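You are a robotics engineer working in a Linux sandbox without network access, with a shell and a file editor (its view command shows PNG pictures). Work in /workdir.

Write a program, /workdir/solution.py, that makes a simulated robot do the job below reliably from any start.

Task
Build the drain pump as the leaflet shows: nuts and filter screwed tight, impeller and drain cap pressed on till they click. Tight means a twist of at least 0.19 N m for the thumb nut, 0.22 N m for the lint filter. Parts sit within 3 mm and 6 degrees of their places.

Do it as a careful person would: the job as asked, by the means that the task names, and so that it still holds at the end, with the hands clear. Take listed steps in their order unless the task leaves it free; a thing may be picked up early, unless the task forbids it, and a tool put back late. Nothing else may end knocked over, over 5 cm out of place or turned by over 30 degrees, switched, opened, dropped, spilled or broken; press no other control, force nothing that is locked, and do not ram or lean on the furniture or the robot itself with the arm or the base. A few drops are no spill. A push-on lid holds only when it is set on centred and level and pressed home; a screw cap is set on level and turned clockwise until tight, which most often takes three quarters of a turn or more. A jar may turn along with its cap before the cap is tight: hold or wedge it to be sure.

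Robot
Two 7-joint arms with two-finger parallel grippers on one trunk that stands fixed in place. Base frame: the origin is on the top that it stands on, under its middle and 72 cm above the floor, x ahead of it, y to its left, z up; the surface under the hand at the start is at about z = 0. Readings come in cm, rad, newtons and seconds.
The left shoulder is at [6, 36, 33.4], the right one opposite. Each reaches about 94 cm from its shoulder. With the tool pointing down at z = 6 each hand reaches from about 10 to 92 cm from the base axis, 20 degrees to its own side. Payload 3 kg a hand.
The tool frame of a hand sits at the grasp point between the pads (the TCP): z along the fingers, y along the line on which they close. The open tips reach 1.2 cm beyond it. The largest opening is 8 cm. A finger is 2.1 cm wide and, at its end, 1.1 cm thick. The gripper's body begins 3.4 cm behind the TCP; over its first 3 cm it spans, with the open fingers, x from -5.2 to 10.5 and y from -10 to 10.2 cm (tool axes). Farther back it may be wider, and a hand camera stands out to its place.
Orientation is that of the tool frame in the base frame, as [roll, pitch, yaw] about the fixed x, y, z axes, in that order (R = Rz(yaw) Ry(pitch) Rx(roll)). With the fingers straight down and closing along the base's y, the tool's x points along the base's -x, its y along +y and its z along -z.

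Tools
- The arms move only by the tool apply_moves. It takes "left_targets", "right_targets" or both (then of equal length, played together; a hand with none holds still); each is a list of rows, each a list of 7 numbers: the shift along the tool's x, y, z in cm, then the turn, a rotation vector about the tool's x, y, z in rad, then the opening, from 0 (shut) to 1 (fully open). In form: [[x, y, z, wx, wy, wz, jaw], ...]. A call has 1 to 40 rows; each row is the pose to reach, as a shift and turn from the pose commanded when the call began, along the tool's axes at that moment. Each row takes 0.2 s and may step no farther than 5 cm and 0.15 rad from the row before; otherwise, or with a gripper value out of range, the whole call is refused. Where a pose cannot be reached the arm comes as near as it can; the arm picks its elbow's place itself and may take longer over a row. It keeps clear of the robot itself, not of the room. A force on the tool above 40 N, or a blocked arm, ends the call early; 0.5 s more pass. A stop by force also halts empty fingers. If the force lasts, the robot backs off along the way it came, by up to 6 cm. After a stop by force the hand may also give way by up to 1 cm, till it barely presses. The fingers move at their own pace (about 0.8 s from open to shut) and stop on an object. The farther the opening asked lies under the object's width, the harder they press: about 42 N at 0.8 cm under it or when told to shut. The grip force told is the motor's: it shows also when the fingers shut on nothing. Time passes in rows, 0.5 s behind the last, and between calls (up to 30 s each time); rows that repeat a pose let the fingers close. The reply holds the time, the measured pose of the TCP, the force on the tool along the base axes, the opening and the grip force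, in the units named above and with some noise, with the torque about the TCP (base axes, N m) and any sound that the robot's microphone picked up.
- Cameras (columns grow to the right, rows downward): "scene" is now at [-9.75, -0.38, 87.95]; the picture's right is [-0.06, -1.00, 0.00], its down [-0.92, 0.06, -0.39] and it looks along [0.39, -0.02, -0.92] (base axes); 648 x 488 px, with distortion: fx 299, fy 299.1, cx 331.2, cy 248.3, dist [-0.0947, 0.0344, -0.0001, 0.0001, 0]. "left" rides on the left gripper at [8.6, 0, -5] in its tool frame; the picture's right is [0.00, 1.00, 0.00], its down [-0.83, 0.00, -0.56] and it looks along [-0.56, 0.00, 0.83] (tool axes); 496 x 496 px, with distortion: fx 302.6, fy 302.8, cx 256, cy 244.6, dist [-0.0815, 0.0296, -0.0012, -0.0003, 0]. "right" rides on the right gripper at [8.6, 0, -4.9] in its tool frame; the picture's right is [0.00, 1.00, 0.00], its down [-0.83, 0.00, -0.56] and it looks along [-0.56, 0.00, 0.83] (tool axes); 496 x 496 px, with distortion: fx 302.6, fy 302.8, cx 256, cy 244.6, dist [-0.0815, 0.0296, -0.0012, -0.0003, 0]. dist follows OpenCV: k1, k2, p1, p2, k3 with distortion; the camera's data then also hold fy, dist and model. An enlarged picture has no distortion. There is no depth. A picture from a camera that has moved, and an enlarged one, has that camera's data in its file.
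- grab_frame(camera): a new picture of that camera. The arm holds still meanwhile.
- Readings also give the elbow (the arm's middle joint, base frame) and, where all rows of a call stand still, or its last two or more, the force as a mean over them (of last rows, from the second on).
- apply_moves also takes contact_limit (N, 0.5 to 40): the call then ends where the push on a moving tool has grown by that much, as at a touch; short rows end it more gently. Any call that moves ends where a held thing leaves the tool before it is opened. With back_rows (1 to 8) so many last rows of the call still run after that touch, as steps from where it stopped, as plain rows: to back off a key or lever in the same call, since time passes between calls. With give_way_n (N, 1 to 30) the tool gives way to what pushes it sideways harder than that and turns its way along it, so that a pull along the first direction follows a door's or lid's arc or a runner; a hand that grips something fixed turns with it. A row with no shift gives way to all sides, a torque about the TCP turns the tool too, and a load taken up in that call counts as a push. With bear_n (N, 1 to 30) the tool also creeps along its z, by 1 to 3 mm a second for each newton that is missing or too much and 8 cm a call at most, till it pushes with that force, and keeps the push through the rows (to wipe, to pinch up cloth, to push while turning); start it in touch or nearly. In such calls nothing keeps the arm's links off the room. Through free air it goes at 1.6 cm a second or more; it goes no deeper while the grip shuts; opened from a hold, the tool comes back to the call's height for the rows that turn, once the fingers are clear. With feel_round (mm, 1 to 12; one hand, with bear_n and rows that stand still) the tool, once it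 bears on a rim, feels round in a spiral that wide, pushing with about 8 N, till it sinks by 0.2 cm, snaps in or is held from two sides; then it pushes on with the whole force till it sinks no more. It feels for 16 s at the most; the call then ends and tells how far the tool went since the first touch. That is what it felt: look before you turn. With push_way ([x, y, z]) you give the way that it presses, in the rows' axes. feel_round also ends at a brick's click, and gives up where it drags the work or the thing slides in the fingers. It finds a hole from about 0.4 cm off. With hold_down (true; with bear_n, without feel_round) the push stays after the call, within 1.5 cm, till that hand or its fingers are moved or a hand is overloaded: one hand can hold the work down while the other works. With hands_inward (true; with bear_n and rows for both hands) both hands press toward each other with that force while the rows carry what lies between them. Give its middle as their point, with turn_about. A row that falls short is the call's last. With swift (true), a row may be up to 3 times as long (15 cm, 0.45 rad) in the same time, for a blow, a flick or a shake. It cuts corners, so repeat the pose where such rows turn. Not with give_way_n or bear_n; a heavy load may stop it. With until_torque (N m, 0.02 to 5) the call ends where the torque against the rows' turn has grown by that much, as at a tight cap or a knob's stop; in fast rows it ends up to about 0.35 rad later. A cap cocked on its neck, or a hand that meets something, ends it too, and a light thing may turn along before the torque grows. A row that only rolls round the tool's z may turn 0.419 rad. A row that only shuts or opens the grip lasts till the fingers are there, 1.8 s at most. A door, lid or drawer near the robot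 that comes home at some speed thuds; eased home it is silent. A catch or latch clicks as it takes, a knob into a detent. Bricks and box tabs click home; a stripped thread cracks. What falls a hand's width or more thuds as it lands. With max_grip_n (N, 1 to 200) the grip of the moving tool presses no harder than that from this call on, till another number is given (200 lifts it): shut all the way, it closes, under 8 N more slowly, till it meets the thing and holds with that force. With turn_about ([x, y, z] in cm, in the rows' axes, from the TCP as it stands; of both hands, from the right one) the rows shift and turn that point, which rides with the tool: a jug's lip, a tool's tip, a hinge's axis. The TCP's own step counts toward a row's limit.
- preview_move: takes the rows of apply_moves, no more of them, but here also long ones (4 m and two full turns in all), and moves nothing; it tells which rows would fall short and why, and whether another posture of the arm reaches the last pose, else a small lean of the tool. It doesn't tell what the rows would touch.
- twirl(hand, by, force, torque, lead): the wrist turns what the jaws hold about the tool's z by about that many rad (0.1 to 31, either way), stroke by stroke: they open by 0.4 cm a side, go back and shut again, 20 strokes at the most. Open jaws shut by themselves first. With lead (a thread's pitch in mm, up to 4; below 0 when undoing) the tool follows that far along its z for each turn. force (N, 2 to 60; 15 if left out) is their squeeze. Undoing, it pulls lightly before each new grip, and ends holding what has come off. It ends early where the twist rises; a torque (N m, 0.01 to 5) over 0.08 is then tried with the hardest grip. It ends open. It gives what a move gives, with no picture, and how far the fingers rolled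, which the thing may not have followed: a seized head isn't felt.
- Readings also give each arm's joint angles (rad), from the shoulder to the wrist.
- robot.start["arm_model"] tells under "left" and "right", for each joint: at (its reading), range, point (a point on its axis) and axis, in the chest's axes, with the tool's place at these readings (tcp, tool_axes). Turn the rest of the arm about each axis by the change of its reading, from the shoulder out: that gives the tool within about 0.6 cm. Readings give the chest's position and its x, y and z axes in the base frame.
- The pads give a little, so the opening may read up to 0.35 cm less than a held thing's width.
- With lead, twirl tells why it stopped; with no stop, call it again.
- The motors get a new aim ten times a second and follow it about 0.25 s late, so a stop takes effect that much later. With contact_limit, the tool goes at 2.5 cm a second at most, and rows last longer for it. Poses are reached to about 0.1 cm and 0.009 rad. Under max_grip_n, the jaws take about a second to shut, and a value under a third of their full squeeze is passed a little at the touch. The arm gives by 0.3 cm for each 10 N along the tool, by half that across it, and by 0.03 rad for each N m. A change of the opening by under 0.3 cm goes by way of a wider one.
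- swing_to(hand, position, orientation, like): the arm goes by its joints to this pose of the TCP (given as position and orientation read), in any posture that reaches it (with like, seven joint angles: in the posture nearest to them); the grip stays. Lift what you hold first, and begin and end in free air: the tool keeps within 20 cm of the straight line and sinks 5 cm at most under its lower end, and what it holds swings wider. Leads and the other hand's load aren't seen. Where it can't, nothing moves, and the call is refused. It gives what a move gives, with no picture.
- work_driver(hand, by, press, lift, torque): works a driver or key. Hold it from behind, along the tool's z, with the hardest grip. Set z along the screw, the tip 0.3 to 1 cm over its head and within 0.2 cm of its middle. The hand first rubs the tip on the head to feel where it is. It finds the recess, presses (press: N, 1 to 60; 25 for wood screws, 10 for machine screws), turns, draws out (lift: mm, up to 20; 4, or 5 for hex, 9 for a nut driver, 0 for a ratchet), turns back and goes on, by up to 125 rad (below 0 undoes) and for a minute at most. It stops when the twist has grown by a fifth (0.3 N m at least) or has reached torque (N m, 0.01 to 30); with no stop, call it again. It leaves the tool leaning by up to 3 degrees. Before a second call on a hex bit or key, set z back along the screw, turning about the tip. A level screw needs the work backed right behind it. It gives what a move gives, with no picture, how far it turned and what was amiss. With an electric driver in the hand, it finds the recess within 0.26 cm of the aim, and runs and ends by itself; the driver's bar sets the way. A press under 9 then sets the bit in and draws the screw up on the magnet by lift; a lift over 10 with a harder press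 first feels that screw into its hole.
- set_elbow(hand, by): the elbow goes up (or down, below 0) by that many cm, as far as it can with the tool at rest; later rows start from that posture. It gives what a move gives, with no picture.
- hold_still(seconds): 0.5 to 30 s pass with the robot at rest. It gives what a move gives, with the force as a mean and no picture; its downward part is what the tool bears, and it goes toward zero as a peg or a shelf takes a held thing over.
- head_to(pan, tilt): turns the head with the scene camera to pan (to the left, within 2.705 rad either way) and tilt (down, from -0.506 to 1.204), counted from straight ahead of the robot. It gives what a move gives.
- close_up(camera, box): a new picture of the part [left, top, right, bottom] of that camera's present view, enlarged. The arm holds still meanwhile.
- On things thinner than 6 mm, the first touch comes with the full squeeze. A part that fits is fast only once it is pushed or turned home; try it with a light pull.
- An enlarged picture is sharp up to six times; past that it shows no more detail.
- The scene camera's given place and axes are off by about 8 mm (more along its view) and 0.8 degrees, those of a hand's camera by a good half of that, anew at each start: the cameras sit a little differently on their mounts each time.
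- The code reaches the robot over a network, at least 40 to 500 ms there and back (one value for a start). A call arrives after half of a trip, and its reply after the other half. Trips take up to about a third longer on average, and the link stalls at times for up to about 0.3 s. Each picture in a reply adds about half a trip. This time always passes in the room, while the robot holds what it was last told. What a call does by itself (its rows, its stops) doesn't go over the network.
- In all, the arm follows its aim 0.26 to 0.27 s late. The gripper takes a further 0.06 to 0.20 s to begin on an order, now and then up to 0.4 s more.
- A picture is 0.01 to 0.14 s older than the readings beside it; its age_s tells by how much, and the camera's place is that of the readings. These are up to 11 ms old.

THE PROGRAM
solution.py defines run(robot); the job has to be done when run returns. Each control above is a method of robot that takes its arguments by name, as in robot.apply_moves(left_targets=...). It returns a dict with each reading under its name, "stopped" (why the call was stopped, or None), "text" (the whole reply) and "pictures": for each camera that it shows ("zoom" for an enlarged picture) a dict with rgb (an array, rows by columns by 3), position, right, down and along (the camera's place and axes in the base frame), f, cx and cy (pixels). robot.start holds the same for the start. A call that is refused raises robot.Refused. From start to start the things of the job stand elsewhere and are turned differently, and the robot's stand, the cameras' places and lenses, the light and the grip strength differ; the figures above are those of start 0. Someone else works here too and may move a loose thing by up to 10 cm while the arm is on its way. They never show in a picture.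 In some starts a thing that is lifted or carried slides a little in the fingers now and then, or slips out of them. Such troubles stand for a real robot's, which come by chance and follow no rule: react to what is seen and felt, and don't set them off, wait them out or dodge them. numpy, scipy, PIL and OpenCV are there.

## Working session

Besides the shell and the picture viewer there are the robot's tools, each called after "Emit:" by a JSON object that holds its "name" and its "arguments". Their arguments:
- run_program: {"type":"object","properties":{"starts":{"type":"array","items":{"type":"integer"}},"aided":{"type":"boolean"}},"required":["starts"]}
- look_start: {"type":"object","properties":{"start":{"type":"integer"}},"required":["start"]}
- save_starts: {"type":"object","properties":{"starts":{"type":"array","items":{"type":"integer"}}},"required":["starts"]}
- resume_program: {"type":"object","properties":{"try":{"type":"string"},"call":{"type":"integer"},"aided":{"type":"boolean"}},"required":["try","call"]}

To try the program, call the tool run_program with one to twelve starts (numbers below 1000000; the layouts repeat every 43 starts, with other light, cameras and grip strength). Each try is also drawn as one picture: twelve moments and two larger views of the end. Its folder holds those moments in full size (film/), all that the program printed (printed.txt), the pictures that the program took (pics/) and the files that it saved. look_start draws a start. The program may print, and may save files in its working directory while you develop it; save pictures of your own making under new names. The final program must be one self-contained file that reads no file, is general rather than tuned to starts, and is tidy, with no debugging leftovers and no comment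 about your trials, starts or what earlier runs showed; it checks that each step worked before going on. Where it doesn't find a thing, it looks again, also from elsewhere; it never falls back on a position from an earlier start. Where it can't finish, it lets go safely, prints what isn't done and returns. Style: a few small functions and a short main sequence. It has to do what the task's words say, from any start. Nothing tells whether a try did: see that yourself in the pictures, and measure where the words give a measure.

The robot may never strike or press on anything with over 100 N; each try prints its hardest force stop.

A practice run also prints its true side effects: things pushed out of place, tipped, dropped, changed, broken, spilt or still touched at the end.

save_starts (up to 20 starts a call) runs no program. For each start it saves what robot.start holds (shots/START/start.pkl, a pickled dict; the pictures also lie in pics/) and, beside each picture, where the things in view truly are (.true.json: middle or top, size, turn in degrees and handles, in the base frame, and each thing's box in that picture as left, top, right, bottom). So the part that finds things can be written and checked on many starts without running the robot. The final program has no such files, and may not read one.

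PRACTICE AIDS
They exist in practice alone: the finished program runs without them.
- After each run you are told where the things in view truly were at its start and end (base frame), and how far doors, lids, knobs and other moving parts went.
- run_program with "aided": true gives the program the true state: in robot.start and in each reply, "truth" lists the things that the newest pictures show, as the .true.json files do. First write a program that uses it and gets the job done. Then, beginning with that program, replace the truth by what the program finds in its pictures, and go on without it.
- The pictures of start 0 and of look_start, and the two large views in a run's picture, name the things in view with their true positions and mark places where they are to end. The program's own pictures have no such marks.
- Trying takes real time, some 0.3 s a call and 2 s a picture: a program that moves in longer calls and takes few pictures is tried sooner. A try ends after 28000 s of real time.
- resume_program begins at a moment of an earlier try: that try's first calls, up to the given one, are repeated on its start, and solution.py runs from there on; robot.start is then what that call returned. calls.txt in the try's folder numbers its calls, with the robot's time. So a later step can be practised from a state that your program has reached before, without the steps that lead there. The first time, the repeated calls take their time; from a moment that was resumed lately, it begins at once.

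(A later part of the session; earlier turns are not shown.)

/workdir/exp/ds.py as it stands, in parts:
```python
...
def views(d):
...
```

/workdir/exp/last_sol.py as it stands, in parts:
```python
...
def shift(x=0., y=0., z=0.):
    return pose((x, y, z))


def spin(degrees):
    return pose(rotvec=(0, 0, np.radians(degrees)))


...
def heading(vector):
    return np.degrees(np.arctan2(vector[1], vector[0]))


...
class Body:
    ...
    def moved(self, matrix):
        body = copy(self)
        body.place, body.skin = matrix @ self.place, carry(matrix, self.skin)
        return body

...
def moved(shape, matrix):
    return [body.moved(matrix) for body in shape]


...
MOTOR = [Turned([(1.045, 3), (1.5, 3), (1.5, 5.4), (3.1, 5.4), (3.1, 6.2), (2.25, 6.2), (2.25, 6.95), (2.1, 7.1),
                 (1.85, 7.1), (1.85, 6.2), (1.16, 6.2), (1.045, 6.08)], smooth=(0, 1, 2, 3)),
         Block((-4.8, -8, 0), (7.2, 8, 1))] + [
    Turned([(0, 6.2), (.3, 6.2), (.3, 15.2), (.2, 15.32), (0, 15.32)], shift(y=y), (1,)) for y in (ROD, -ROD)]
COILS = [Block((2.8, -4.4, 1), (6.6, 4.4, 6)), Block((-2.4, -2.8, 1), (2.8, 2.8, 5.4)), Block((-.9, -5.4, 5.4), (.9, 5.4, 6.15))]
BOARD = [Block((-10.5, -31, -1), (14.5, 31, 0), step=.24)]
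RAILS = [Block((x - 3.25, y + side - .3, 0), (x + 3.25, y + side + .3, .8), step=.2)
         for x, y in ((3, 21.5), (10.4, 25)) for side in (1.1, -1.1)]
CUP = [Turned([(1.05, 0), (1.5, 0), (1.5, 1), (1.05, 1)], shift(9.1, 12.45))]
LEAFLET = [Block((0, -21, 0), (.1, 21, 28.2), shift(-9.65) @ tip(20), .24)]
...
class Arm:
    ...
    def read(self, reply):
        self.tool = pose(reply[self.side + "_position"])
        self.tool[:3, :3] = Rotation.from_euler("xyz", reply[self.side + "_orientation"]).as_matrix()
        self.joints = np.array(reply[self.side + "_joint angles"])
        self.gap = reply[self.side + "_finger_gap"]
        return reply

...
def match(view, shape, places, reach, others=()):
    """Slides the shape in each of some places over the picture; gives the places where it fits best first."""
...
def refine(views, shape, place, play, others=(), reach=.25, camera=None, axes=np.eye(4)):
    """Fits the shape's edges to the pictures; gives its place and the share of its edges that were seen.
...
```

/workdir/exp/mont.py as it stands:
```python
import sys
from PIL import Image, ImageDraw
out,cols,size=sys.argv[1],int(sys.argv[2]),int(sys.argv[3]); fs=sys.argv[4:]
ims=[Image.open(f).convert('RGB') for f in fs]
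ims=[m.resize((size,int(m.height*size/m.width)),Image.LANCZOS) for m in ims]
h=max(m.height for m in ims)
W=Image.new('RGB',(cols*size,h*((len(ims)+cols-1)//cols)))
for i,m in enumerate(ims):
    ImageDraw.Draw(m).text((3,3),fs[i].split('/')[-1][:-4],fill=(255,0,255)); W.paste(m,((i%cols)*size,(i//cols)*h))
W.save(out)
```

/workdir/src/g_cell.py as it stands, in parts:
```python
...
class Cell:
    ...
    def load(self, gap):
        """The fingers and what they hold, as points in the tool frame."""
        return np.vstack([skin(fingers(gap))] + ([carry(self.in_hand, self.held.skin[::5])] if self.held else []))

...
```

Emit:
{"name": "run_program", "arguments": {"starts": [43,89,47,94,52,53,98,56,100,60,104,45], "aided": true}}

```text
start 43: the program ran to its end; ended at 17 s after 14 calls; force stops 0; side effects: none; picture: runs/028_start43/film.png
truly, at the start (base frame, cm): magnet rotor middle [13.2, 13.9, 3.5], turned 20.0 degrees; brass bearing middle [42.6, 31.7, 0.8], turned -57.0 degrees; shaft seal middle [14.2, -8.1, 1.0], turned -148.0 degrees; red housing seal middle [28.5, 23.5, 2.0], turned -90.0 degrees; pump housing middle [33.3, -14.0, 5.1], turned -90.0 degrees; green filter seal middle [35.9, 27.0, 2.0], turned -90.0 degrees; thumb nut middle [29.9, -25.1, 2.2], turned -75.0 degrees; thumb nut middle [23.1, -32.9, 1.2], turned -40.0 degrees; impeller middle [14.0, -1.7, 1.6], turned -77.0 degrees; lint filter middle [19.1, -24.0, 4.6], turned -49.0 degrees; drain cap middle [42.0, 0.6, 0.9], turned 94.0 degrees; pump leaflet middle [56.1, -6.4, 13.3], turned -93.0 degrees; pump motor middle [26.7, 2.0, 8.7], turned -90.0 degrees; blue work board middle [27.5, 2.0, 1.0], turned -90.0 degrees
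truly, at the end (base frame, cm): magnet rotor middle [13.2, 13.9, 3.5], turned 20.0 degrees; brass bearing middle [42.6, 31.7, 0.8], turned -57.0 degrees; shaft seal middle [14.2, -8.1, 1.0], turned -148.0 degrees; red housing seal middle [28.5, 23.5, 2.0], turned -90.0 degrees; pump housing middle [33.3, -14.0, 5.1], turned -90.0 degrees; green filter seal middle [35.9, 27.0, 2.0], turned -90.0 degrees; thumb nut middle [29.9, -25.1, 2.2], turned -75.0 degrees; thumb nut middle [23.1, -32.9, 1.2], turned -40.0 degrees; impeller middle [14.0, -1.7, 1.6], turned -77.0 degrees; lint filter middle [19.1, -24.0, 4.6], turned -49.0 degrees; drain cap middle [42.0, 0.6, 0.9], turned 94.0 degrees
t0 725.8644790649414
t1 753.2750189304352
calls 14 clock 15.4 real 27 cpu 5

start 89: the program ran to its end; ended at 18 s after 14 calls; force stops 0; side effects: none; picture: runs/028_start89/film.png
truly, at the start (base frame, cm): magnet rotor middle [41.1, -6.0, 4.5], turned 34.0 degrees; brass bearing middle [27.4, 13.2, 1.8], turned -174.0 degrees; shaft seal middle [40.8, 8.1, 1.5], turned 94.0 degrees; red housing seal middle [33.5, 23.5, 2.0], turned -90.0 degrees; pump housing middle [40.9, -18.5, 5.1], turned -94.0 degrees; green filter seal middle [40.9, 27.0, 2.0], turned -90.0 degrees; thumb nut middle [18.0, -16.1, 1.2], turned 120.0 degrees; thumb nut middle [31.2, -12.9, 2.2], turned -40.0 degrees; impeller middle [17.2, 14.6, 1.0], turned -148.0 degrees; lint filter middle [28.6, -34.2, 2.8], turned -13.0 degrees; drain cap middle [15.6, -4.3, 1.0], turned -169.0 degrees; pump leaflet middle [58.2, -11.7, 13.3], turned -90.0 degrees
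truly, at the end (base frame, cm): magnet rotor middle [41.1, -6.0, 4.5], turned 34.0 degrees; brass bearing middle [27.4, 13.2, 1.8], turned -174.0 degrees; shaft seal middle [40.8, 8.1, 1.5], turned 94.0 degrees; red housing seal middle [33.5, 23.5, 2.0], turned -90.0 degrees; pump housing middle [40.9, -18.5, 5.1], turned -94.0 degrees; green filter seal middle [40.9, 27.0, 2.0], turned -90.0 degrees; thumb nut middle [18.0, -16.1, 1.2], turned 120.0 degrees; thumb nut middle [31.2, -12.9, 2.2], turned -40.0 degrees; impeller middle [17.2, 14.6, 1.0], turned -148.0 degrees; lint filter middle [28.6, -34.2, 2.8], turned -13.0 degrees; drain cap middle [15.6, -4.3, 1.0], turned -169.0 degrees
t0 697.76278424263
t1 728.3107242584229
calls 14 clock 15.5 real 31 cpu 5

start 47: the program ran to its end; ended at 17 s after 14 calls; force stops 0; side effects: none; picture: runs/028_start47/film.png
truly, at the start (base frame, cm): magnet rotor middle [43.7, -10.9, 4.5], turned -11.0 degrees; brass bearing middle [18.9, -9.4, 1.2], turned 164.0 degrees; shaft seal middle [33.1, 33.5, 0.5], turned -79.0 degrees; red housing seal middle [33.5, 18.5, 2.0], turned -90.0 degrees; pump housing middle [37.0, -25.7, 5.1], turned 1.0 degrees; green filter seal middle [40.9, 22.0, 2.0], turned -90.0 degrees; thumb nut middle [17.4, -16.1, 1.2], turned -134.0 degrees; thumb nut middle [18.4, 8.0, 1.2], turned -80.0 degrees; impeller middle [19.0, 17.3, 1.6], turned 64.0 degrees; lint filter middle [27.2, -38.6, 3.6], turned -46.0 degrees; drain cap middle [27.3, -19.8, 2.0], turned -3.0 degrees; pump leaflet middle [56.9, -2.9, 13.3], turned -90.0 degrees; pump motor middle [31.7, -3.0, 8.7], turned -90.0 degrees
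truly, at the end (base frame, cm): magnet rotor middle [43.7, -10.9, 4.5], turned -11.0 degrees; brass bearing middle [18.9, -9.4, 1.2], turned 164.0 degrees; shaft seal middle [33.1, 33.5, 0.5], turned -79.0 degrees; red housing seal middle [33.5, 18.5, 2.0], turned -90.0 degrees; pump housing middle [37.0, -25.7, 5.1], turned 1.0 degrees; green filter seal middle [40.9, 22.0, 2.0], turned -90.0 degrees; thumb nut middle [17.4, -16.1, 1.2], turned -134.0 degrees; thumb nut middle [18.4, 8.0, 1.2], turned -80.0 degrees; impeller middle [19.0, 17.3, 1.6], turned 64.0 degrees; lint filter middle [27.2, -38.6, 3.6], turned -46.0 degrees; drain cap middle [27.3, -19.8, 2.0], turned -3.0 degrees
t0 724.5913064479828
t1 752.4086678028107
calls 14 clock 15.4 real 28 cpu 3

start 94: the program ran to its end; ended at 18 s after 14 calls; force stops 0; side effects: none; picture: runs/028_start94/film.png
truly, at the start (base frame, cm): magnet rotor middle [44.8, 10.7, 4.5], turned -105.0 degrees; brass bearing middle [20.5, 3.1, 1.8], turned -63.0 degrees; shaft seal middle [49.8, 22.4, 0.5], turned 23.0 degrees; red housing seal middle [33.5, 18.5, 2.0], turned -90.0 degrees; pump housing middle [32.4, -21.9, 5.1], turned -88.0 degrees; green filter seal middle [40.9, 22.0, 2.0], turned -90.0 degrees; thumb nut middle [21.6, -13.3, 2.2], turned -179.0 degrees; thumb nut middle [43.1, -5.3, 2.2], turned -141.0 degrees; impeller middle [15.9, 15.2, 1.0], turned 175.0 degrees; lint filter middle [49.1, -36.5, 2.8], turned 21.0 degrees; drain cap middle [43.4, -20.3, 2.0], turned 5.0 degrees; pump leaflet middle [60.3, -4.8, 13.3], turned -90.0 degrees; pump motor middle [31.7, -3.0, 8.7], turned -90.0 degrees; blue work board middle [32.5, -3.0, 1.0], turned -90.0 degrees
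truly, at the end (base frame, cm): magnet rotor middle [44.8, 10.7, 4.5], turned -105.0 degrees; brass bearing middle [20.5, 3.1, 1.8], turned -63.0 degrees; shaft seal middle [49.8, 22.4, 0.5], turned 23.0 degrees; red housing seal middle [33.5, 18.5, 2.0], turned -90.0 degrees; pump housing middle [32.4, -21.9, 5.1], turned -88.0 degrees; green filter seal middle [40.9, 22.0, 2.0], turned -90.0 degrees; thumb nut middle [21.6, -13.3, 2.2], turned -179.0 degrees; thumb nut middle [43.1, -5.3, 2.2], turned -141.0 degrees; impeller middle [15.9, 15.2, 1.0], turned 175.0 degrees; lint filter middle [49.1, -36.5, 2.8], turned 21.0 degrees; drain cap middle [43.4, -20.3, 2.0], turned 5.0 degrees
t0 697.5145814418793
t1 728.383296251297
calls 14 clock 16.0 real 31 cpu 5

start 52: the program ran to its end; ended at 16 s after 14 calls; force stops 0; side effects: none; picture: runs/028_start52/film.png
truly, at the start (base frame, cm): magnet rotor middle [46.0, 24.4, 3.5], turned -64.0 degrees; brass bearing middle [44.5, -12.0, 1.8], turned -62.0 degrees; shaft seal middle [15.9, 11.5, 0.5], turned 28.0 degrees; red housing seal middle [33.5, 13.5, 2.0], turned -90.0 degrees; pump housing middle [38.3, -24.0, 5.1], turned -90.0 degrees; green filter seal middle [40.9, 17.0, 2.0], turned -90.0 degrees; thumb nut middle [15.4, -14.3, 1.2], turned -44.0 degrees; thumb nut middle [12.7, -17.3, 1.3], turned 18.0 degrees; impeller middle [49.5, 17.2, 1.0], turned -110.0 degrees; lint filter middle [24.7, -38.3, 4.6], turned 145.0 degrees; drain cap middle [24.9, -25.7, 2.0], turned -165.0 degrees; pump leaflet middle [57.5, -8.0, 13.3], turned -90.0 degrees; pump motor middle [31.7, -8.0, 8.7], turned -90.0 degrees; blue work board middle [32.5, -8.0, 1.0], turned -90.0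 degrees
truly, at the end (base frame, cm): magnet rotor middle [46.0, 24.4, 3.5], turned -64.0 degrees; brass bearing middle [44.5, -12.0, 1.8], turned -62.0 degrees; shaft seal middle [15.9, 11.5, 0.5], turned 28.0 degrees; red housing seal middle [33.5, 13.5, 2.0], turned -90.0 degrees; pump housing middle [38.3, -24.0, 5.1], turned -90.0 degrees; green filter seal middle [40.9, 17.0, 2.0], turned -90.0 degrees; thumb nut middle [15.4, -14.3, 1.2], turned -44.0 degrees; thumb nut middle [12.7, -17.3, 1.3], turned 18.0 degrees; impeller middle [49.5, 17.2, 1.0], turned -110.0 degrees; lint filter middle [24.7, -38.3, 4.6], turned 145.0 degrees; drain cap middle [24.9, -25.7, 2.0], turned -165.0 degrees
t0 724.3042573928833
t1 752.3071434497833
calls 14 clock 14.9 real 28 cpu 4

start 53: the program ran to its end; ended at 21 s after 14 calls; force stops 0; side effects: none; picture: runs/028_start53/film.png
truly, at the start (base frame, cm): magnet rotor middle [43.2, 16.5, 3.5], turned -95.0 degrees; brass bearing middle [44.2, -2.9, 1.8], turned -81.0 degrees; shaft seal middle [34.9, -3.6, 1.5], turned -171.0 degrees; red housing seal middle [33.5, 3.5, 2.0], turned -90.0 degrees; pump housing middle [38.0, -36.8, 5.1], turned 86.0 degrees; green filter seal middle [40.9, 7.0, 2.0], turned -90.0 degrees; thumb nut middle [19.1, -28.8, 1.2], turned 130.0 degrees; impeller middle [17.8, -2.6, 1.0], turned -180.0 degrees; drain cap middle [40.3, -50.4, 1.0], turned 51.0 degrees; pump leaflet middle [59.3, -24.5, 13.3], turned -88.0 degrees; pump motor middle [31.7, -18.0, 8.7], turned -90.0 degrees; blue work board middle [32.5, -18.0, 1.0], turned -90.0 degrees
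truly, at the end (base frame, cm): magnet rotor middle [43.2, 16.5, 3.5], turned -95.0 degrees; brass bearing middle [44.2, -2.9, 1.8], turned -81.0 degrees; shaft seal middle [34.9, -3.6, 1.5], turned -171.0 degrees; red housing seal middle [33.5, 3.5, 2.0], turned -90.0 degrees; pump housing middle [38.0, -36.8, 5.1], turned 86.0 degrees; green filter seal middle [40.9, 7.0, 2.0], turned -90.0 degrees; thumb nut middle [19.1, -28.8, 1.2], turned 130.0 degrees; impeller middle [17.8, -2.6, 1.0], turned -180.0 degrees; lint filter middle [16.2, -43.4, 3.6], turned 111.0 degrees; drain cap middle [40.3, -50.4, 1.0], turned 51.0 degrees
t0 748.8555085659027
t1 777.8533012866974
calls 14 clock 19.0 real 29 cpu 3

start 98: the program ran to its end; ended at 16 s after 14 calls; force stops 0; side effects: none; picture: runs/028_start98/film.png
truly, at the start (base frame, cm): magnet rotor middle [18.2, 8.9, 3.5], turned -33.0 degrees; brass bearing middle [18.4, 32.4, 1.4], turned 87.0 degrees; shaft seal middle [54.5, 35.3, 0.5], turned -102.0 degrees; red housing seal middle [33.5, 33.5, 2.0], turned -90.0 degrees; pump housing middle [37.8, -5.5, 5.1], turned 139.0 degrees; green filter seal middle [40.9, 37.0, 2.0], turned -90.0 degrees; thumb nut middle [25.5, -6.5, 2.2], turned 46.0 degrees; thumb nut middle [18.8, 14.8, 1.2], turned -5.0 degrees; impeller middle [27.9, 41.1, 2.0], turned 63.0 degrees; lint filter middle [39.7, -17.7, 4.6], turned 78.0 degrees; drain cap middle [15.8, -11.1, 1.0], turned 3.0 degrees; pump leaflet middle [60.4, 6.3, 13.3], turned -93.0 degrees; pump motor middle [31.7, 12.0, 8.7], turned -90.0 degrees; blue work board middle [32.5, 12.0, 1.0], turned -90.0 degrees
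truly, at the end (base frame, cm): magnet rotor middle [18.2, 8.9, 3.5], turned -33.0 degrees; brass bearing middle [18.4, 32.4, 1.4], turned 87.0 degrees; shaft seal middle [54.5, 35.3, 0.5], turned -102.0 degrees; red housing seal middle [33.5, 33.5, 2.0], turned -90.0 degrees; pump housing middle [37.8, -5.5, 5.1], turned 139.0 degrees; green filter seal middle [40.9, 37.0, 2.0], turned -90.0 degrees; thumb nut middle [25.5, -6.5, 2.2], turned 46.0 degrees; thumb nut middle [18.8, 14.8, 1.2], turned -5.0 degrees; impeller middle [27.9, 41.1, 2.0], turned 63.0 degrees; lint filter middle [39.7, -17.7, 4.6], turned 78.0 degrees; drain cap middle [15.8, -11.1, 1.0], turned 3.0 degrees
t0 739.0664608478546
t1 764.7972853183746
calls 14 clock 15.3 real 26 cpu 1

start 56: the program ran to its end; ended at 19 s after 14 calls; force stops 0; side effects: none; picture: runs/028_start56/film.png
truly, at the start (base frame, cm): magnet rotor middle [17.0, 23.3, 3.5], turned 74.0 degrees; brass bearing middle [33.0, 34.1, 1.0], turned 70.0 degrees; shaft seal middle [16.4, -16.0, 0.5], turned -50.0 degrees; red housing seal middle [33.5, 23.5, 2.0], turned -90.0 degrees; pump housing middle [38.2, -14.0, 5.1], turned -90.0 degrees; green filter seal middle [40.9, 27.0, 2.0], turned -90.0 degrees; thumb nut middle [17.8, 16.6, 1.2], turned -44.0 degrees; thumb nut middle [19.1, -6.0, 1.2], turned 47.0 degrees; impeller middle [27.5, -10.8, 2.0], turned 134.0 degrees; lint filter middle [15.1, 3.7, 2.8], turned 100.0 degrees; drain cap middle [15.6, -21.7, 1.0], turned 69.0 degrees; pump leaflet middle [60.8, -7.2, 13.3], turned -90.0 degrees; pump motor middle [31.7, 2.0, 8.7], turned -90.0 degrees; blue work board middle [32.5, 2.0, 1.0], turned -90.0 degrees
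truly, at the end (base frame, cm): magnet rotor middle [17.0, 23.3, 3.5], turned 74.0 degrees; brass bearing middle [33.0, 34.1, 1.0], turned 70.0 degrees; shaft seal middle [16.4, -16.0, 0.5], turned -50.0 degrees; red housing seal middle [33.5, 23.5, 2.0], turned -90.0 degrees; pump housing middle [38.2, -14.0, 5.1], turned -90.0 degrees; green filter seal middle [40.9, 27.0, 2.0], turned -90.0 degrees; thumb nut middle [17.8, 16.6, 1.2], turned -44.0 degrees; thumb nut middle [19.1, -6.0, 1.2], turned 47.0 degrees; impeller middle [27.5, -10.8, 2.0], turned 134.0 degrees; lint filter middle [15.1, 3.7, 2.8], turned 100.0 degrees; drain cap middle [15.6, -21.7, 1.0], turned 69.0 degrees
t0 736.2766275405884
t1 763.5977489948273
calls 14 clock 16.4 real 27 cpu 1

start 100: the program ran to its end; ended at 19 s after 14 calls; force stops 0; side effects: none; picture: runs/028_start100/film.png
truly, at the start (base frame, cm): magnet rotor middle [28.4, 30.7, 4.5], turned -47.0 degrees; brass bearing middle [18.4, -1.5, 0.8], turned 79.0 degrees; shaft seal middle [45.5, 2.4, 1.1], turned 28.0 degrees; red housing seal middle [33.5, 23.5, 2.0], turned -90.0 degrees; pump housing middle [38.3, -14.0, 5.1], turned -90.0 degrees; green filter seal middle [40.9, 27.0, 2.0], turned -90.0 degrees; thumb nut middle [37.8, -24.6, 2.2], turned -57.0 degrees; thumb nut middle [20.1, 7.4, 2.2], turned 100.0 degrees; impeller middle [21.9, 15.8, 2.0], turned -166.0 degrees; lint filter middle [20.7, -31.7, 3.6], turned 140.0 degrees; drain cap middle [43.3, -26.0, 2.0], turned -90.0 degrees; pump leaflet middle [61.3, -4.4, 13.3], turned -90.0 degrees; pump motor middle [31.7, 2.0, 8.7], turned -90.0 degrees; blue work board middle [32.5, 2.0, 1.0], turned -90.0 degrees
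truly, at the end (base frame, cm): magnet rotor middle [28.4, 30.7, 4.5], turned -47.0 degrees; brass bearing middle [18.4, -1.5, 0.8], turned 79.0 degrees; shaft seal middle [45.5, 2.4, 1.1], turned 28.0 degrees; red housing seal middle [33.5, 23.5, 2.0], turned -90.0 degrees; pump housing middle [38.3, -14.0, 5.1], turned -90.0 degrees; green filter seal middle [40.9, 27.0, 2.0], turned -90.0 degrees; thumb nut middle [37.8, -24.6, 2.2], turned -57.0 degrees; thumb nut middle [20.1, 7.4, 2.2], turned 100.0 degrees; impeller middle [21.9, 15.8, 2.0], turned -166.0 degrees; lint filter middle [20.7, -31.7, 3.6], turned 140.0 degrees; drain cap middle [43.3, -26.0, 2.0], turned -90.0 degrees
t0 742.1524739265442
t1 769.131715297699
calls 14 clock 16.2 real 27 cpu 1

start 60: the program ran to its end; ended at 17 s after 14 calls; force stops 0; side effects: none; picture: runs/028_start60/film.png
truly, at the start (base frame, cm): magnet rotor middle [48.0, 31.5, 3.5], turned -178.0 degrees; brass bearing middle [22.3, 12.8, 1.8], turned 137.0 degrees; shaft seal middle [13.8, -15.8, 0.5], turned 160.0 degrees; red housing seal middle [33.5, 23.5, 2.0], turned -90.0 degrees; pump housing middle [38.2, -14.0, 5.1], turned -90.0 degrees; green filter seal middle [40.9, 27.0, 2.0], turned -90.0 degrees; thumb nut middle [15.2, -7.1, 1.2], turned -87.0 degrees; thumb nut middle [13.4, -12.6, 1.3], turned 60.0 degrees; impeller middle [41.4, 19.6, 2.0], turned -178.0 degrees; lint filter middle [36.7, -25.5, 4.6], turned -115.0 degrees; drain cap middle [44.6, -4.7, 2.0], turned -115.0 degrees; pump leaflet middle [59.3, -4.4, 13.3], turned -88.0 degrees
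truly, at the end (base frame, cm): magnet rotor middle [48.0, 31.5, 3.5], turned -178.0 degrees; brass bearing middle [22.3, 12.8, 1.8], turned 137.0 degrees; shaft seal middle [13.8, -15.8, 0.5], turned 160.0 degrees; red housing seal middle [33.5, 23.5, 2.0], turned -90.0 degrees; pump housing middle [38.2, -14.0, 5.1], turned -90.0 degrees; green filter seal middle [40.9, 27.0, 2.0], turned -90.0 degrees; thumb nut middle [15.2, -7.1, 1.2], turned -87.0 degrees; thumb nut middle [13.4, -12.6, 1.3], turned 60.0 degrees; impeller middle [41.4, 19.6, 2.0], turned -178.0 degrees; lint filter middle [36.7, -25.5, 4.6], turned -115.0 degrees; drain cap middle [44.6, -4.7, 2.0], turned -115.0 degrees
t0 697.4686369895935
t1 725.7377774715424
calls 14 clock 14.6 real 28 cpu 5

start 104: the program ran to its end; ended at 19 s after 14 calls; force stops 0; side effects: none; picture: runs/028_start104/film.png
truly, at the start (base frame, cm): magnet rotor middle [16.8, 11.8, 3.5], turned 125.0 degrees; brass bearing middle [41.3, -7.0, 1.8], turned -111.0 degrees; shaft seal middle [20.6, -0.3, 1.5], turned -166.0 degrees; red housing seal middle [33.5, 23.5, 2.0], turned -90.0 degrees; pump housing middle [31.2, -20.9, 5.1], turned -102.0 degrees; green filter seal middle [40.9, 27.0, 2.0], turned -90.0 degrees; thumb nut middle [17.0, -17.9, 1.2], turned 66.0 degrees; thumb nut middle [21.0, 10.9, 2.2], turned -88.0 degrees; impeller middle [18.2, 6.0, 1.5], turned 93.0 degrees; lint filter middle [16.7, -10.5, 3.6], turned 85.0 degrees; drain cap middle [42.0, 5.4, 2.0], turned -108.0 degrees; pump leaflet middle [58.1, 2.4, 13.3], turned -87.0 degrees; pump motor middle [31.7, 2.0, 8.7], turned -90.0 degrees; blue work board middle [32.5, 2.0, 1.0], turned -90.0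 degrees
truly, at the end (base frame, cm): magnet rotor middle [16.8, 11.8, 3.5], turned 125.0 degrees; brass bearing middle [41.3, -7.0, 1.8], turned -111.0 degrees; shaft seal middle [20.6, -0.3, 1.5], turned -166.0 degrees; red housing seal middle [33.5, 23.5, 2.0], turned -90.0 degrees; pump housing middle [31.2, -20.9, 5.1], turned -102.0 degrees; green filter seal middle [40.9, 27.0, 2.0], turned -90.0 degrees; thumb nut middle [17.0, -17.9, 1.2], turned 66.0 degrees; thumb nut middle [21.0, 10.9, 2.2], turned -88.0 degrees; impeller middle [18.2, 6.0, 1.5], turned 93.0 degrees; lint filter middle [16.7, -10.5, 3.6], turned 85.0 degrees; drain cap middle [42.0, 5.4, 2.0], turned -108.0 degrees
t0 697.4592573642731
t1 728.377748966217
calls 14 clock 16.3 real 31 cpu 4

start 45: the program ran to its end; ended at 18 s after 14 calls; force stops 0; side effects: none; picture: runs/028_start45/film.png
truly, at the start (base frame, cm): magnet rotor middle [20.4, 14.3, 4.5], turned 113.0 degrees; brass bearing middle [43.2, 22.3, 1.8], turned -47.0 degrees; shaft seal middle [36.8, 21.8, 1.5], turned 82.0 degrees; red housing seal middle [33.5, 28.5, 2.0], turned -90.0 degrees; pump housing middle [24.6, -12.4, 5.1], turned -108.0 degrees; green filter seal middle [40.9, 32.0, 2.0], turned -90.0 degrees; thumb nut middle [25.8, 24.4, 2.2], turned 92.0 degrees; thumb nut middle [36.6, -19.0, 2.2], turned -179.0 degrees; impeller middle [41.2, 40.7, 1.0], turned 64.0 degrees; lint filter middle [25.6, -27.9, 3.6], turned -162.0 degrees; drain cap middle [41.8, 8.8, 2.0], turned -41.0 degrees; pump leaflet middle [60.3, 1.1, 13.3], turned -92.0 degrees; pump motor middle [31.7, 7.0, 8.7], turned -90.0 degrees; blue work board middle [32.5, 7.0, 1.0], turned -90.0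 degrees
truly, at the end (base frame, cm): magnet rotor middle [20.4, 14.3, 4.5], turned 113.0 degrees; brass bearing middle [43.2, 22.3, 1.8], turned -47.0 degrees; shaft seal middle [36.8, 21.8, 1.5], turned 82.0 degrees; red housing seal middle [33.5, 28.5, 2.0], turned -90.0 degrees; pump housing middle [24.6, -12.4, 5.1], turned -108.0 degrees; green filter seal middle [40.9, 32.0, 2.0], turned -90.0 degrees; thumb nut middle [25.8, 24.4, 2.2], turned 92.0 degrees; thumb nut middle [36.6, -19.0, 2.2], turned -179.0 degrees; impeller middle [41.2, 40.7, 1.0], turned 64.0 degrees; lint filter middle [25.6, -27.9, 3.6], turned -162.0 degrees; drain cap middle [41.8, 8.8, 2.0], turned -41.0 degrees
t0 722.8999543190002
t1 752.4286136627197
calls 14 clock 16.4 real 30 cpu 5
```

```bash
cd /workdir; grep -h "^t[01]" runs/0{28,29,3*}_start*/printed.txt | paste - -; ls runs | tail -13
```

```text
t0 742.1524739265442	t1 769.131715297699
t0 697.4592573642731	t1 728.377748966217
t0 725.8644790649414	t1 753.2750189304352
t0 722.8999543190002	t1 752.4286136627197
t0 724.5913064479828	t1 752.4086678028107
t0 724.3042573928833	t1 752.3071434497833
t0 748.8555085659027	t1 777.8533012866974
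t0 736.2766275405884	t1 763.5977489948273
t0 697.4686369895935	t1 725.7377774715424
t0 697.76278424263	t1 728.3107242584229
t0 697.5145814418793	t1 728.383296251297
t0 739.0664608478546	t1 764.7972853183746
027_start1
028_start100
028_start104
028_start43
028_start45
028_start47
028_start52
028_start53
028_start56
028_start60
028_start89
028_start94
028_start98grep: runs/029_start*/printed.txt: No such file or directory
grep: runs/03*_start*/printed.txt: No such file or directory
```

```bash
cd /workdir
ls runs/028_start43/pics; python3 exp/mont.py pics/m.png 4 400 $(for s in 43 89 47 94 52 53 98 56 100 60 104 45; do ls runs/028_start$s/pics/*_scene.png | tail -1; done)
```

```text
000_left.json
000_left.png
000_right.json
000_right.png
000_scene.json
000_scene.png
012_scene.json
012_scene.png
013_zoom.json
013_zoom.png
014_zoom.json
014_zoom.png
015_zoom.json
015_zoom.png
016_zoom.json
016_zoom.png
```

View /workdir/pics/m.png

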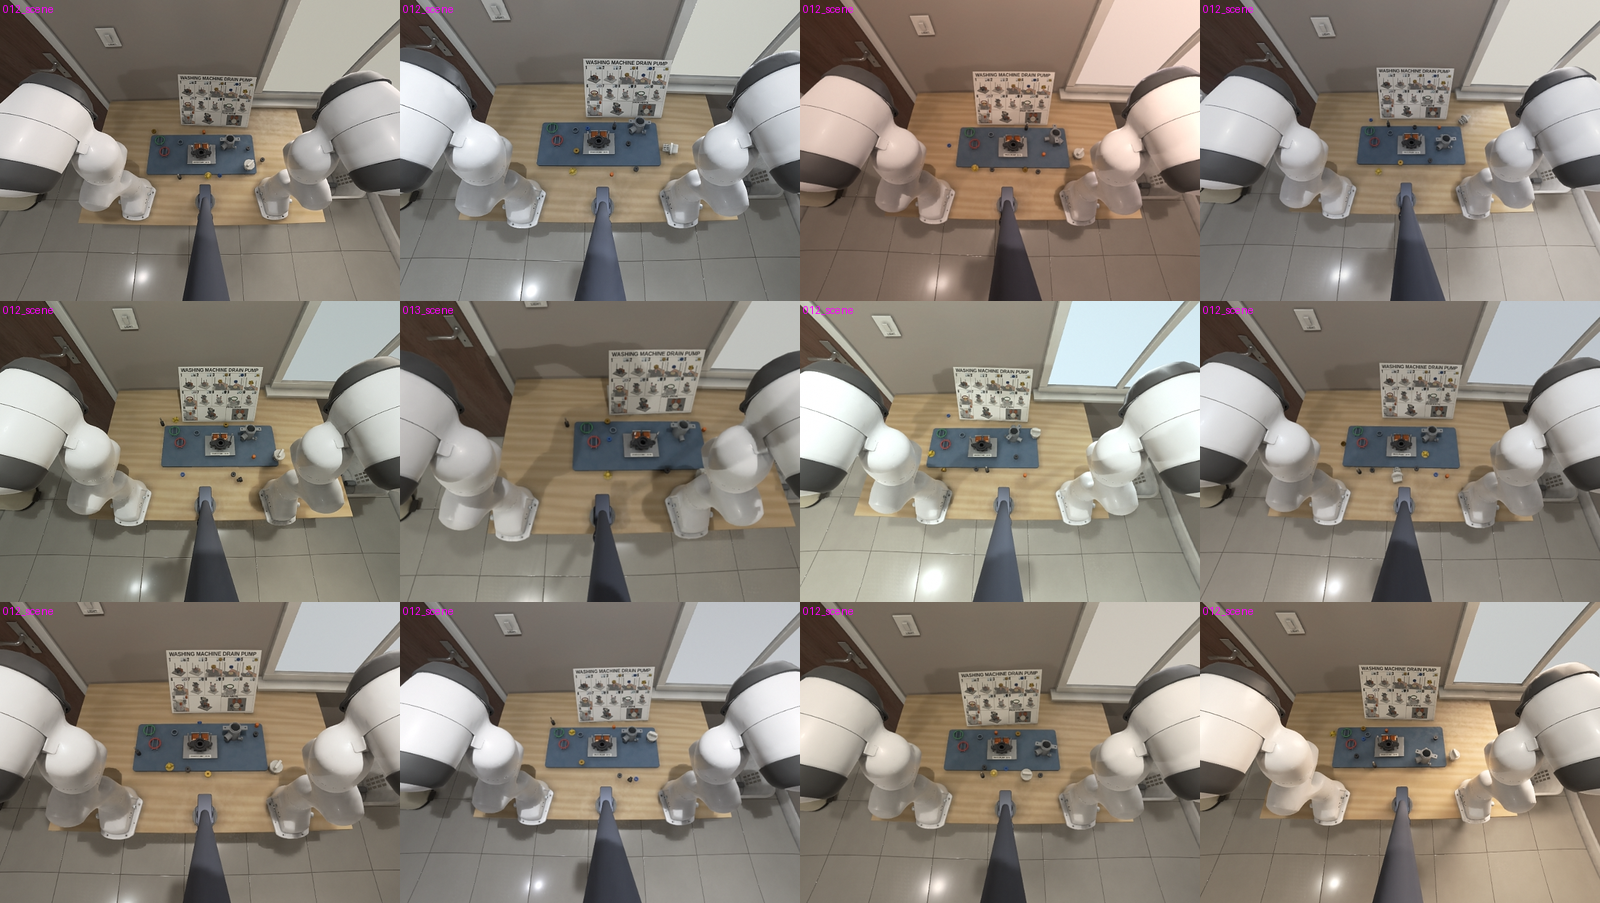

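```bash
cd /workdir && python3 exp/mont.py pics/m.png 3 600 $(for s in 47 53 98 45; do ls runs/028_start$s/pics/*_zoom.png | head -3 | tac; done); cat exp/ds.py
```

```text
"""dev helpers: load logged runs as Views"""
import pickle,glob,sys,time,json; sys.path.insert(0,'/workdir/exp')
from PIL import Image
G={}
exec(compile(''.join(open(f).read() for f in sorted(glob.glob('/workdir/src/[a-y]_*.py'))),'src','exec'),globals())
np.set_printoptions(precision=2,suppress=True,linewidth=170)
def load_run(d):
    L=pickle.load(open(d+'/log.pkl','rb')); files=sorted(glob.glob(d+'/pics/*.png')); k=3
    for n in L[0][2].get('pictures',{}): L[0][2]['pictures'][n]['rgb']=np.array(Image.open(f'{d}/pics/000_{n}.png').convert('RGB')) if glob.glob(f'{d}/pics/000_{n}.png') else np.zeros((488,648,3) if n=='scene' else (496,496,3),np.uint8)
    files=[f for f in files if '/000_' not in f]; k=len(files)-sum(len(r.get('pictures',{})) for n,a,r in L[1:])
    for n,a,r in L[1:]:
        for name,p in r.get('pictures',{}).items(): p['rgb']=np.array(Image.open(files[k]).convert('RGB')); p['file']=files[k].split('/')[-1]; k+=1
    return L
class Stub: pass
def views(d):
    L=load_run(d); rb=Stub(); rb.start=L[0][2]; arms={s:Arm(rb,s) for s in('left','right')}
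    cams={s:Camera(rb,s,arms[s]) for s in arms}; cams['scene']=Camera(rb,'scene'); out=[]; note=None; state=None
    for n,a,r in L[1:]:
        if n=='note':
            note=a if a[0]=='snap' else note
            if a[0]=='state':
                state=a[2]; note=(0,a[1]); [x.read(state['reading']) for x in arms.values()]
                for k,e in zip(('left','right','scene'),state['errors']): cams[k].error=e
        elif 'clock' in r: [x.read(r) for x in arms.values()]
        if n=='close_up':
            v=View(r['pictures']['zoom'],cams[a['camera']]); v.name=note[1] if note and a['camera']!='scene' else 'scene'; v.truth=r.get('truth',[]); v.file=r['pictures']['zoom']['file']; v.state=state; v.tool=v.camera.arm and v.camera.arm.tool; v.gap=v.camera.arm and v.camera.arm.gap; v.raw=r['pictures']['zoom']['rgb']; out.append(v)
    return cams,out
def draw(items,out='/workdir/pics/m.png',cols=4,size=440):
    ims=[]
    for v,things,label in items:
        k=size/v.rgb.shape[1]; im=cv2.resize((255*(v.rgb/255.)**.7).astype(np.uint8),None,fx=k,fy=k,interpolation=cv2.INTER_AREA if k<1 else cv2.INTER_CUBIC)[:size]
        im=np.vstack([im,np.zeros((size-len(im),size,3),np.uint8)])
        for t in things:
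            for u in (v.outline(*t)[1]+.5)*k-.5: cv2.circle(im,tuple(np.round(u*16).astype(int).tolist()),14,(0,255,0),-1,cv2.LINE_AA,4)
        cv2.putText(im,label,(3,14),0,.45,(255,0,255)); ims.append(im)
    while len(ims)%cols: ims.append(ims[0]*0)
    cv2.imwrite(out,np.vstack([np.hstack(ims[i:i+cols]) for i in range(0,len(ims),cols)])[...,::-1])
def calib(cams,V,M0,pr=True):
    Ms={}
    for s in('left','right'):
        W=[v for v in V if v.name=='motor' and v.camera.name==s]
        if not W: continue
        t=time.time(); Ms[s],sc=calibrate(W,M0)
        if pr: print(s,Ms[s][:3,3],round(heading(Ms[s][:3,0]),2),'score',round(sc,2),cams[s].error[:3,3],np.degrees(rotvec(cams[s].error)),round(time.time()-t,1))
    return Ms
```

View /workdir/pics/m.png

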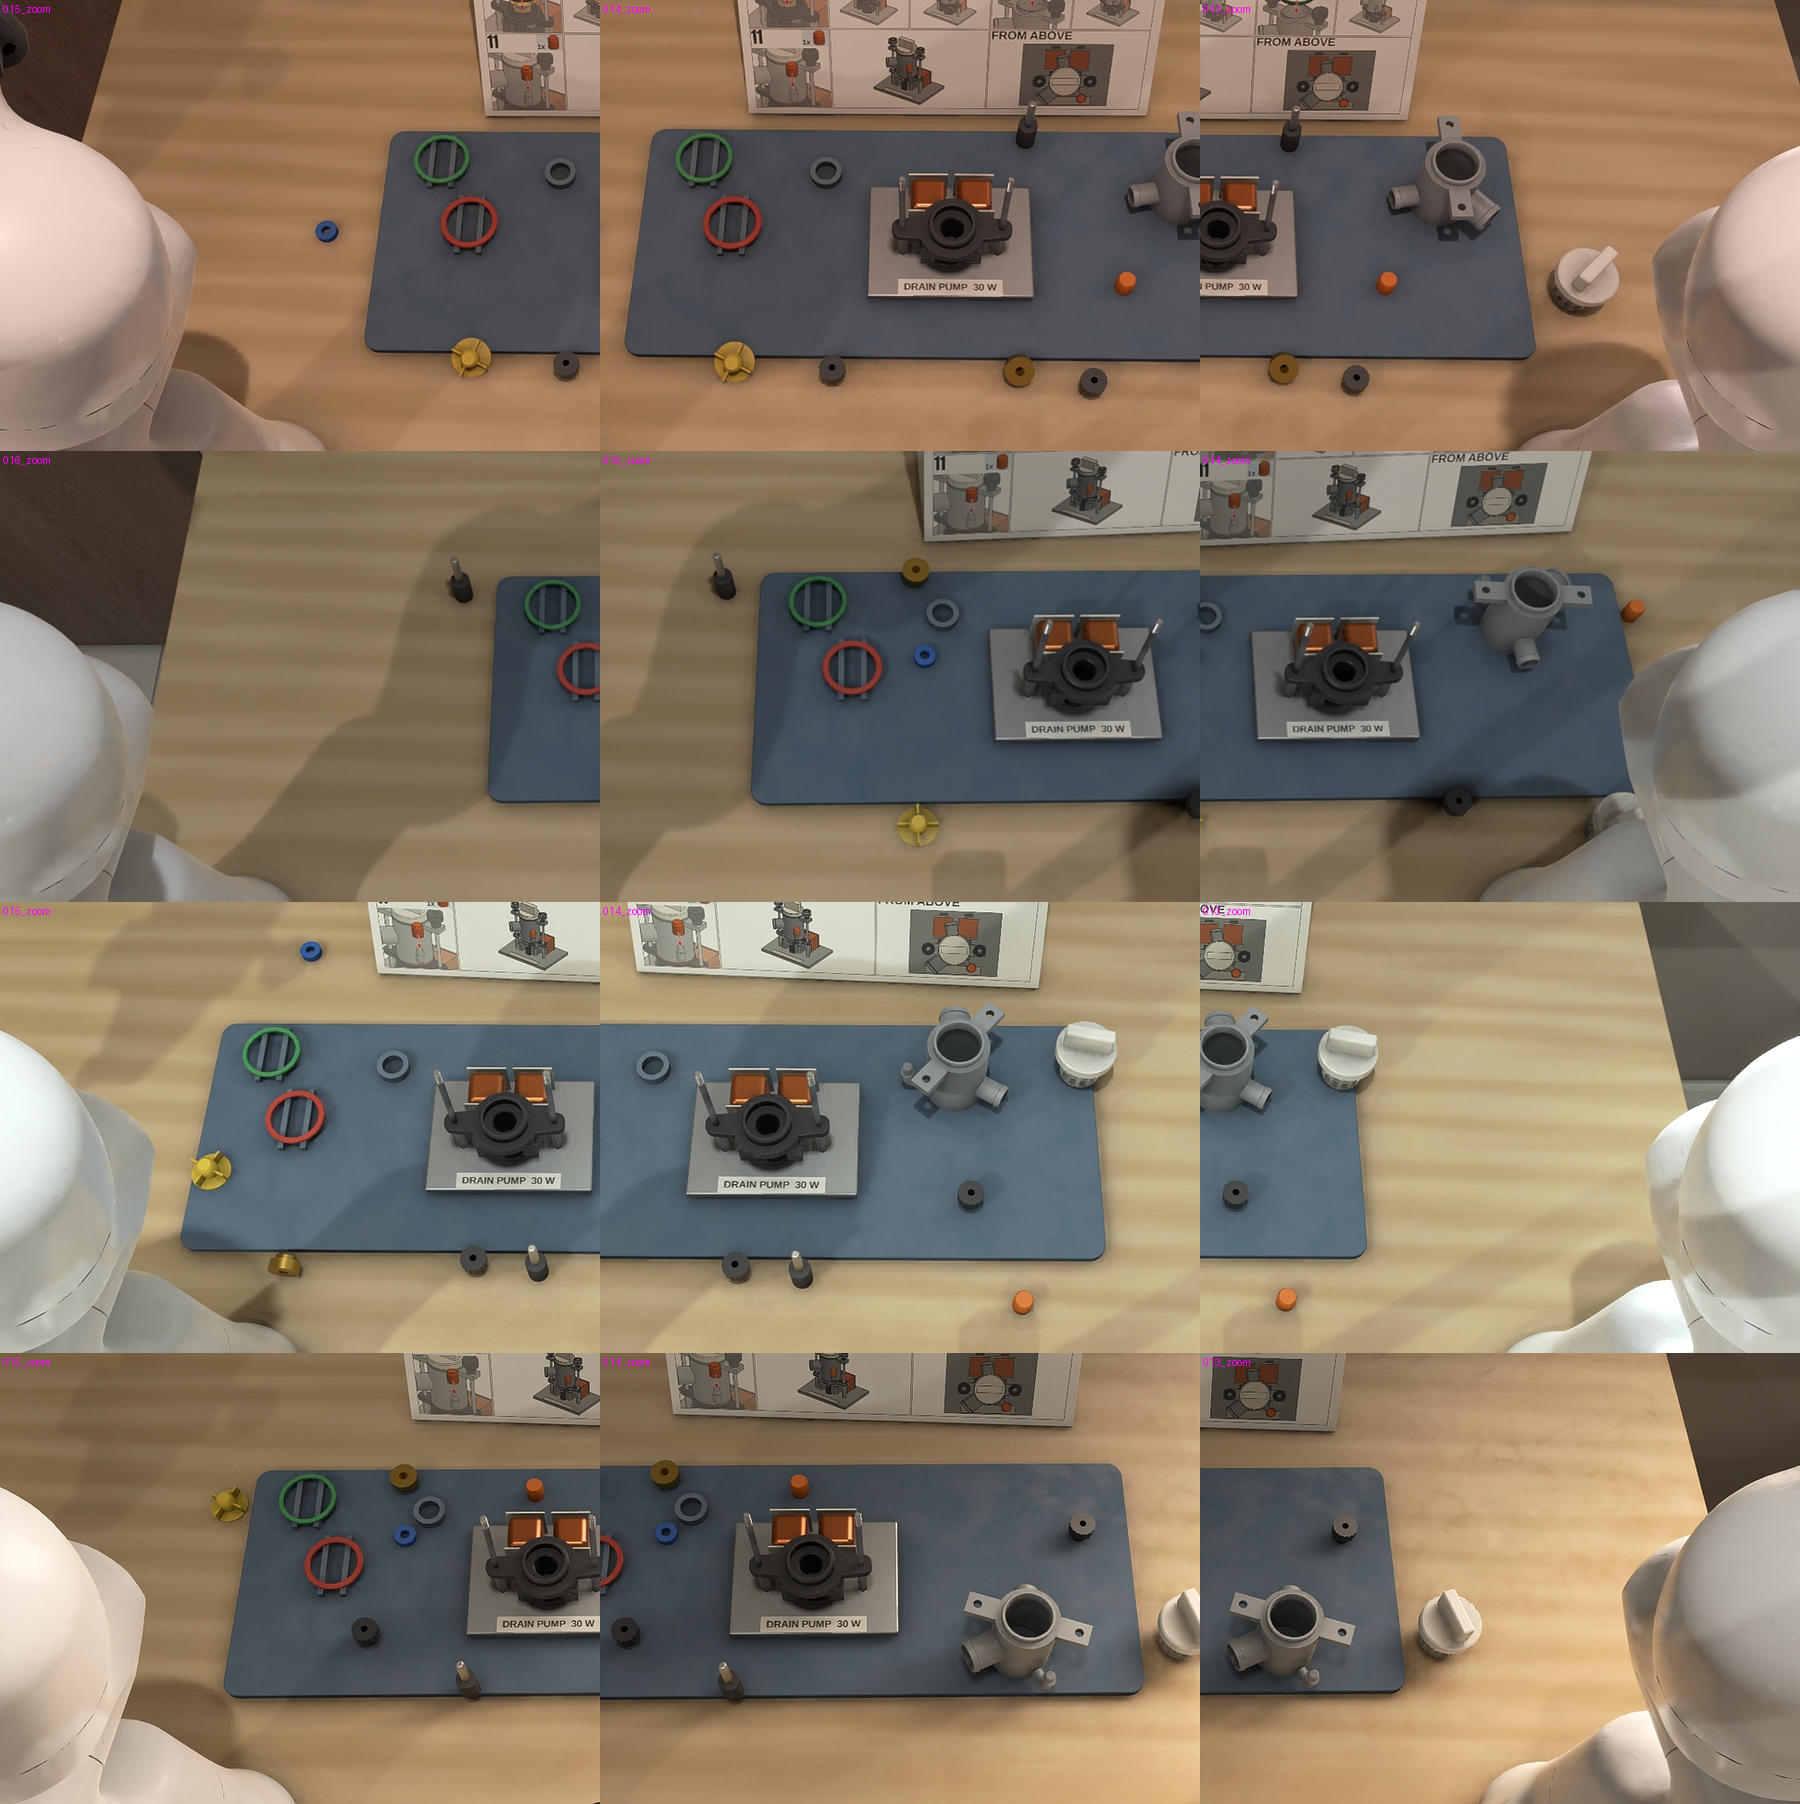

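```bash
cd /workdir && cat > exp/s1.py <<'E'
exec(open('/workdir/exp/ds.py').read())
NAMES={'magnet rotor':'rotor','brass bearing':'bearing','shaft seal':'shaft seal','impeller':'impeller','red housing seal':'red seal','pump housing':'housing','thumb nut':'nut','green filter seal':'green seal','lint filter':'filter','drain cap':'drain cap'}
def survey_data(d):
    cams,V=views(d); L=pickle.load(open(d+'/log.pkl','rb')); T={}
    for n,a,r in L:
        for t in r.get('truth',[]): T[t['name'],round(t['centre'][0]),round(t['centre'][1])]=t
    return cams,V,list(T.values())
if __name__=='__main__':
  for d in sorted(glob.glob('runs/028_start*')):
    cams,V,T=survey_data(d); t0=time.time()
    red=[t for t in T if 'red' in t['name']][0]['centre']; true=np.array([red[0]-3,red[1]-21.5]); lf=[t for t in T if 'leaflet' in t['name']][0]
    guesses=[shift(x,y,1) for x in(22,30,38) for y in range(-20,21,8)]
    M=match(V[1],MOTOR,guesses,5)[0]; M=match(V[1],MOTOR,[M@spin(a) for a in range(-9,10,3)],1.5)[0]
    M,s=refine(V[:3],MOTOR,M,[1,1,0,0,0,.05],moved(COILS,M),.6); t1=time.time()
    B=match(V[1],BOARD+RAILS+CUP,[M],8)[0]
    B,sb=refine(V[:3],BOARD+RAILS+CUP,B,[1,1,0,0,0,.05],(),1.,cams['scene']); M,s=refine(V[:3],MOTOR,M,[1,1,0,0,0,.05],moved(COILS,M),.6); t2=time.time()
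    F=match(V[3],LEAFLET,[shift(x,y)@spin(a) for x in(58,) for y in(-20,0,20) for a in(-4,0,4)],11)[0]; F,sf=refine(V[3:],LEAFLET,F,[2,2,0,0,0,.1],(),2.)
    print(d[-8:],'motor',M[:2,3]-true,'%.1f %.2f'%(heading(M[:3,0]),s),'board',(B-M)[:2,3],'%.1f %.2f'%(heading(B[:3,0]),sb),'leaf',F[:2,3]-lf['centre'][:2]-(M[:2,3]-true),'%.1f %.2f'%(heading(F[:3,0])-lf['yaw']-90,sf),'t %.1f %.1f %.1f'%(t1-t0,t2-t1,time.time()-t2))
E
python3 exp/s1.py
```

```text
start100 motor [0.13 0.15] 0.3 0.66 board [-0.03  0.04] 0.3 0.79 leaf [ 0.73 -9.11] -1.6 0.61 t 1.7 1.1 0.8
start104 motor [-0.53 -0.24] -0.5 0.70 board [-0.03  0.02] -0.4 0.77 leaf [ 0.4  16.76] 0.3 0.70 t 1.0 0.5 0.9
_start43 motor [-0.18 -0.03] 0.1 0.64 board [0.02 0.03] 0.1 0.74 leaf [ 1.1  -0.14] -1.0 0.62 t 1.0 0.4 0.9
_start45 motor [0.93 1.14] 0.7 0.39 board [-0.43  0.03] 0.7 0.77 leaf [ 1.39 17.35] -0.4 0.75 t 1.1 1.4 0.9
_start47 motor [-0.65 -1.22] -1.6 0.33 board [ 0.77 -0.08] -1.0 0.73 leaf [ 2.   -0.26] -0.9 0.72 t 1.1 1.2 0.8
_start52 motor [ 0.81 -0.01] 0.3 0.68 board [-0.04  0.1 ] 0.2 0.73 leaf [1.11 0.04] -0.1 0.66 t 1.1 0.8 0.8
_start53 motor [0.12 1.25] 1.0 0.30 board [ 0.02 -0.52] 1.1 0.77 leaf [1.51 0.25] 2.5 0.87 t 1.1 4.1 0.9
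_start56 motor [ 0.63 -0.32] -1.2 0.47 board [0.34 0.11] -0.9 0.77 leaf [ 1.48 -0.65] 1.1 0.51 t 1.1 3.3 1.0
_start60 motor [ 0.69 -0.57] -0.3 0.46 board [0.37 0.04] -0.2 0.78 leaf [ 1.2 -9.3] -1.0 0.64 t 1.1 3.5 0.8
_start89 motor [1.13 0.76] 0.3 0.41 board [-0.46  0.03] 0.2 0.80 leaf [ 0.6  -0.14] -0.5 0.72 t 1.1 2.4 2.0
_start94 motor [ 0.94 -0.89] -0.5 0.66 board [-0.    0.06] -0.3 0.75 leaf [1.13 0.17] -1.0 0.70 t 1.3 3.2 0.9
_start98 motor [0.05 0.25] -0.2 0.64 board [-0.04  0.04] -0.3 0.77 leaf [ 0.74 -0.09] -0.8 0.60 t 1.2 1.7 1.9
```

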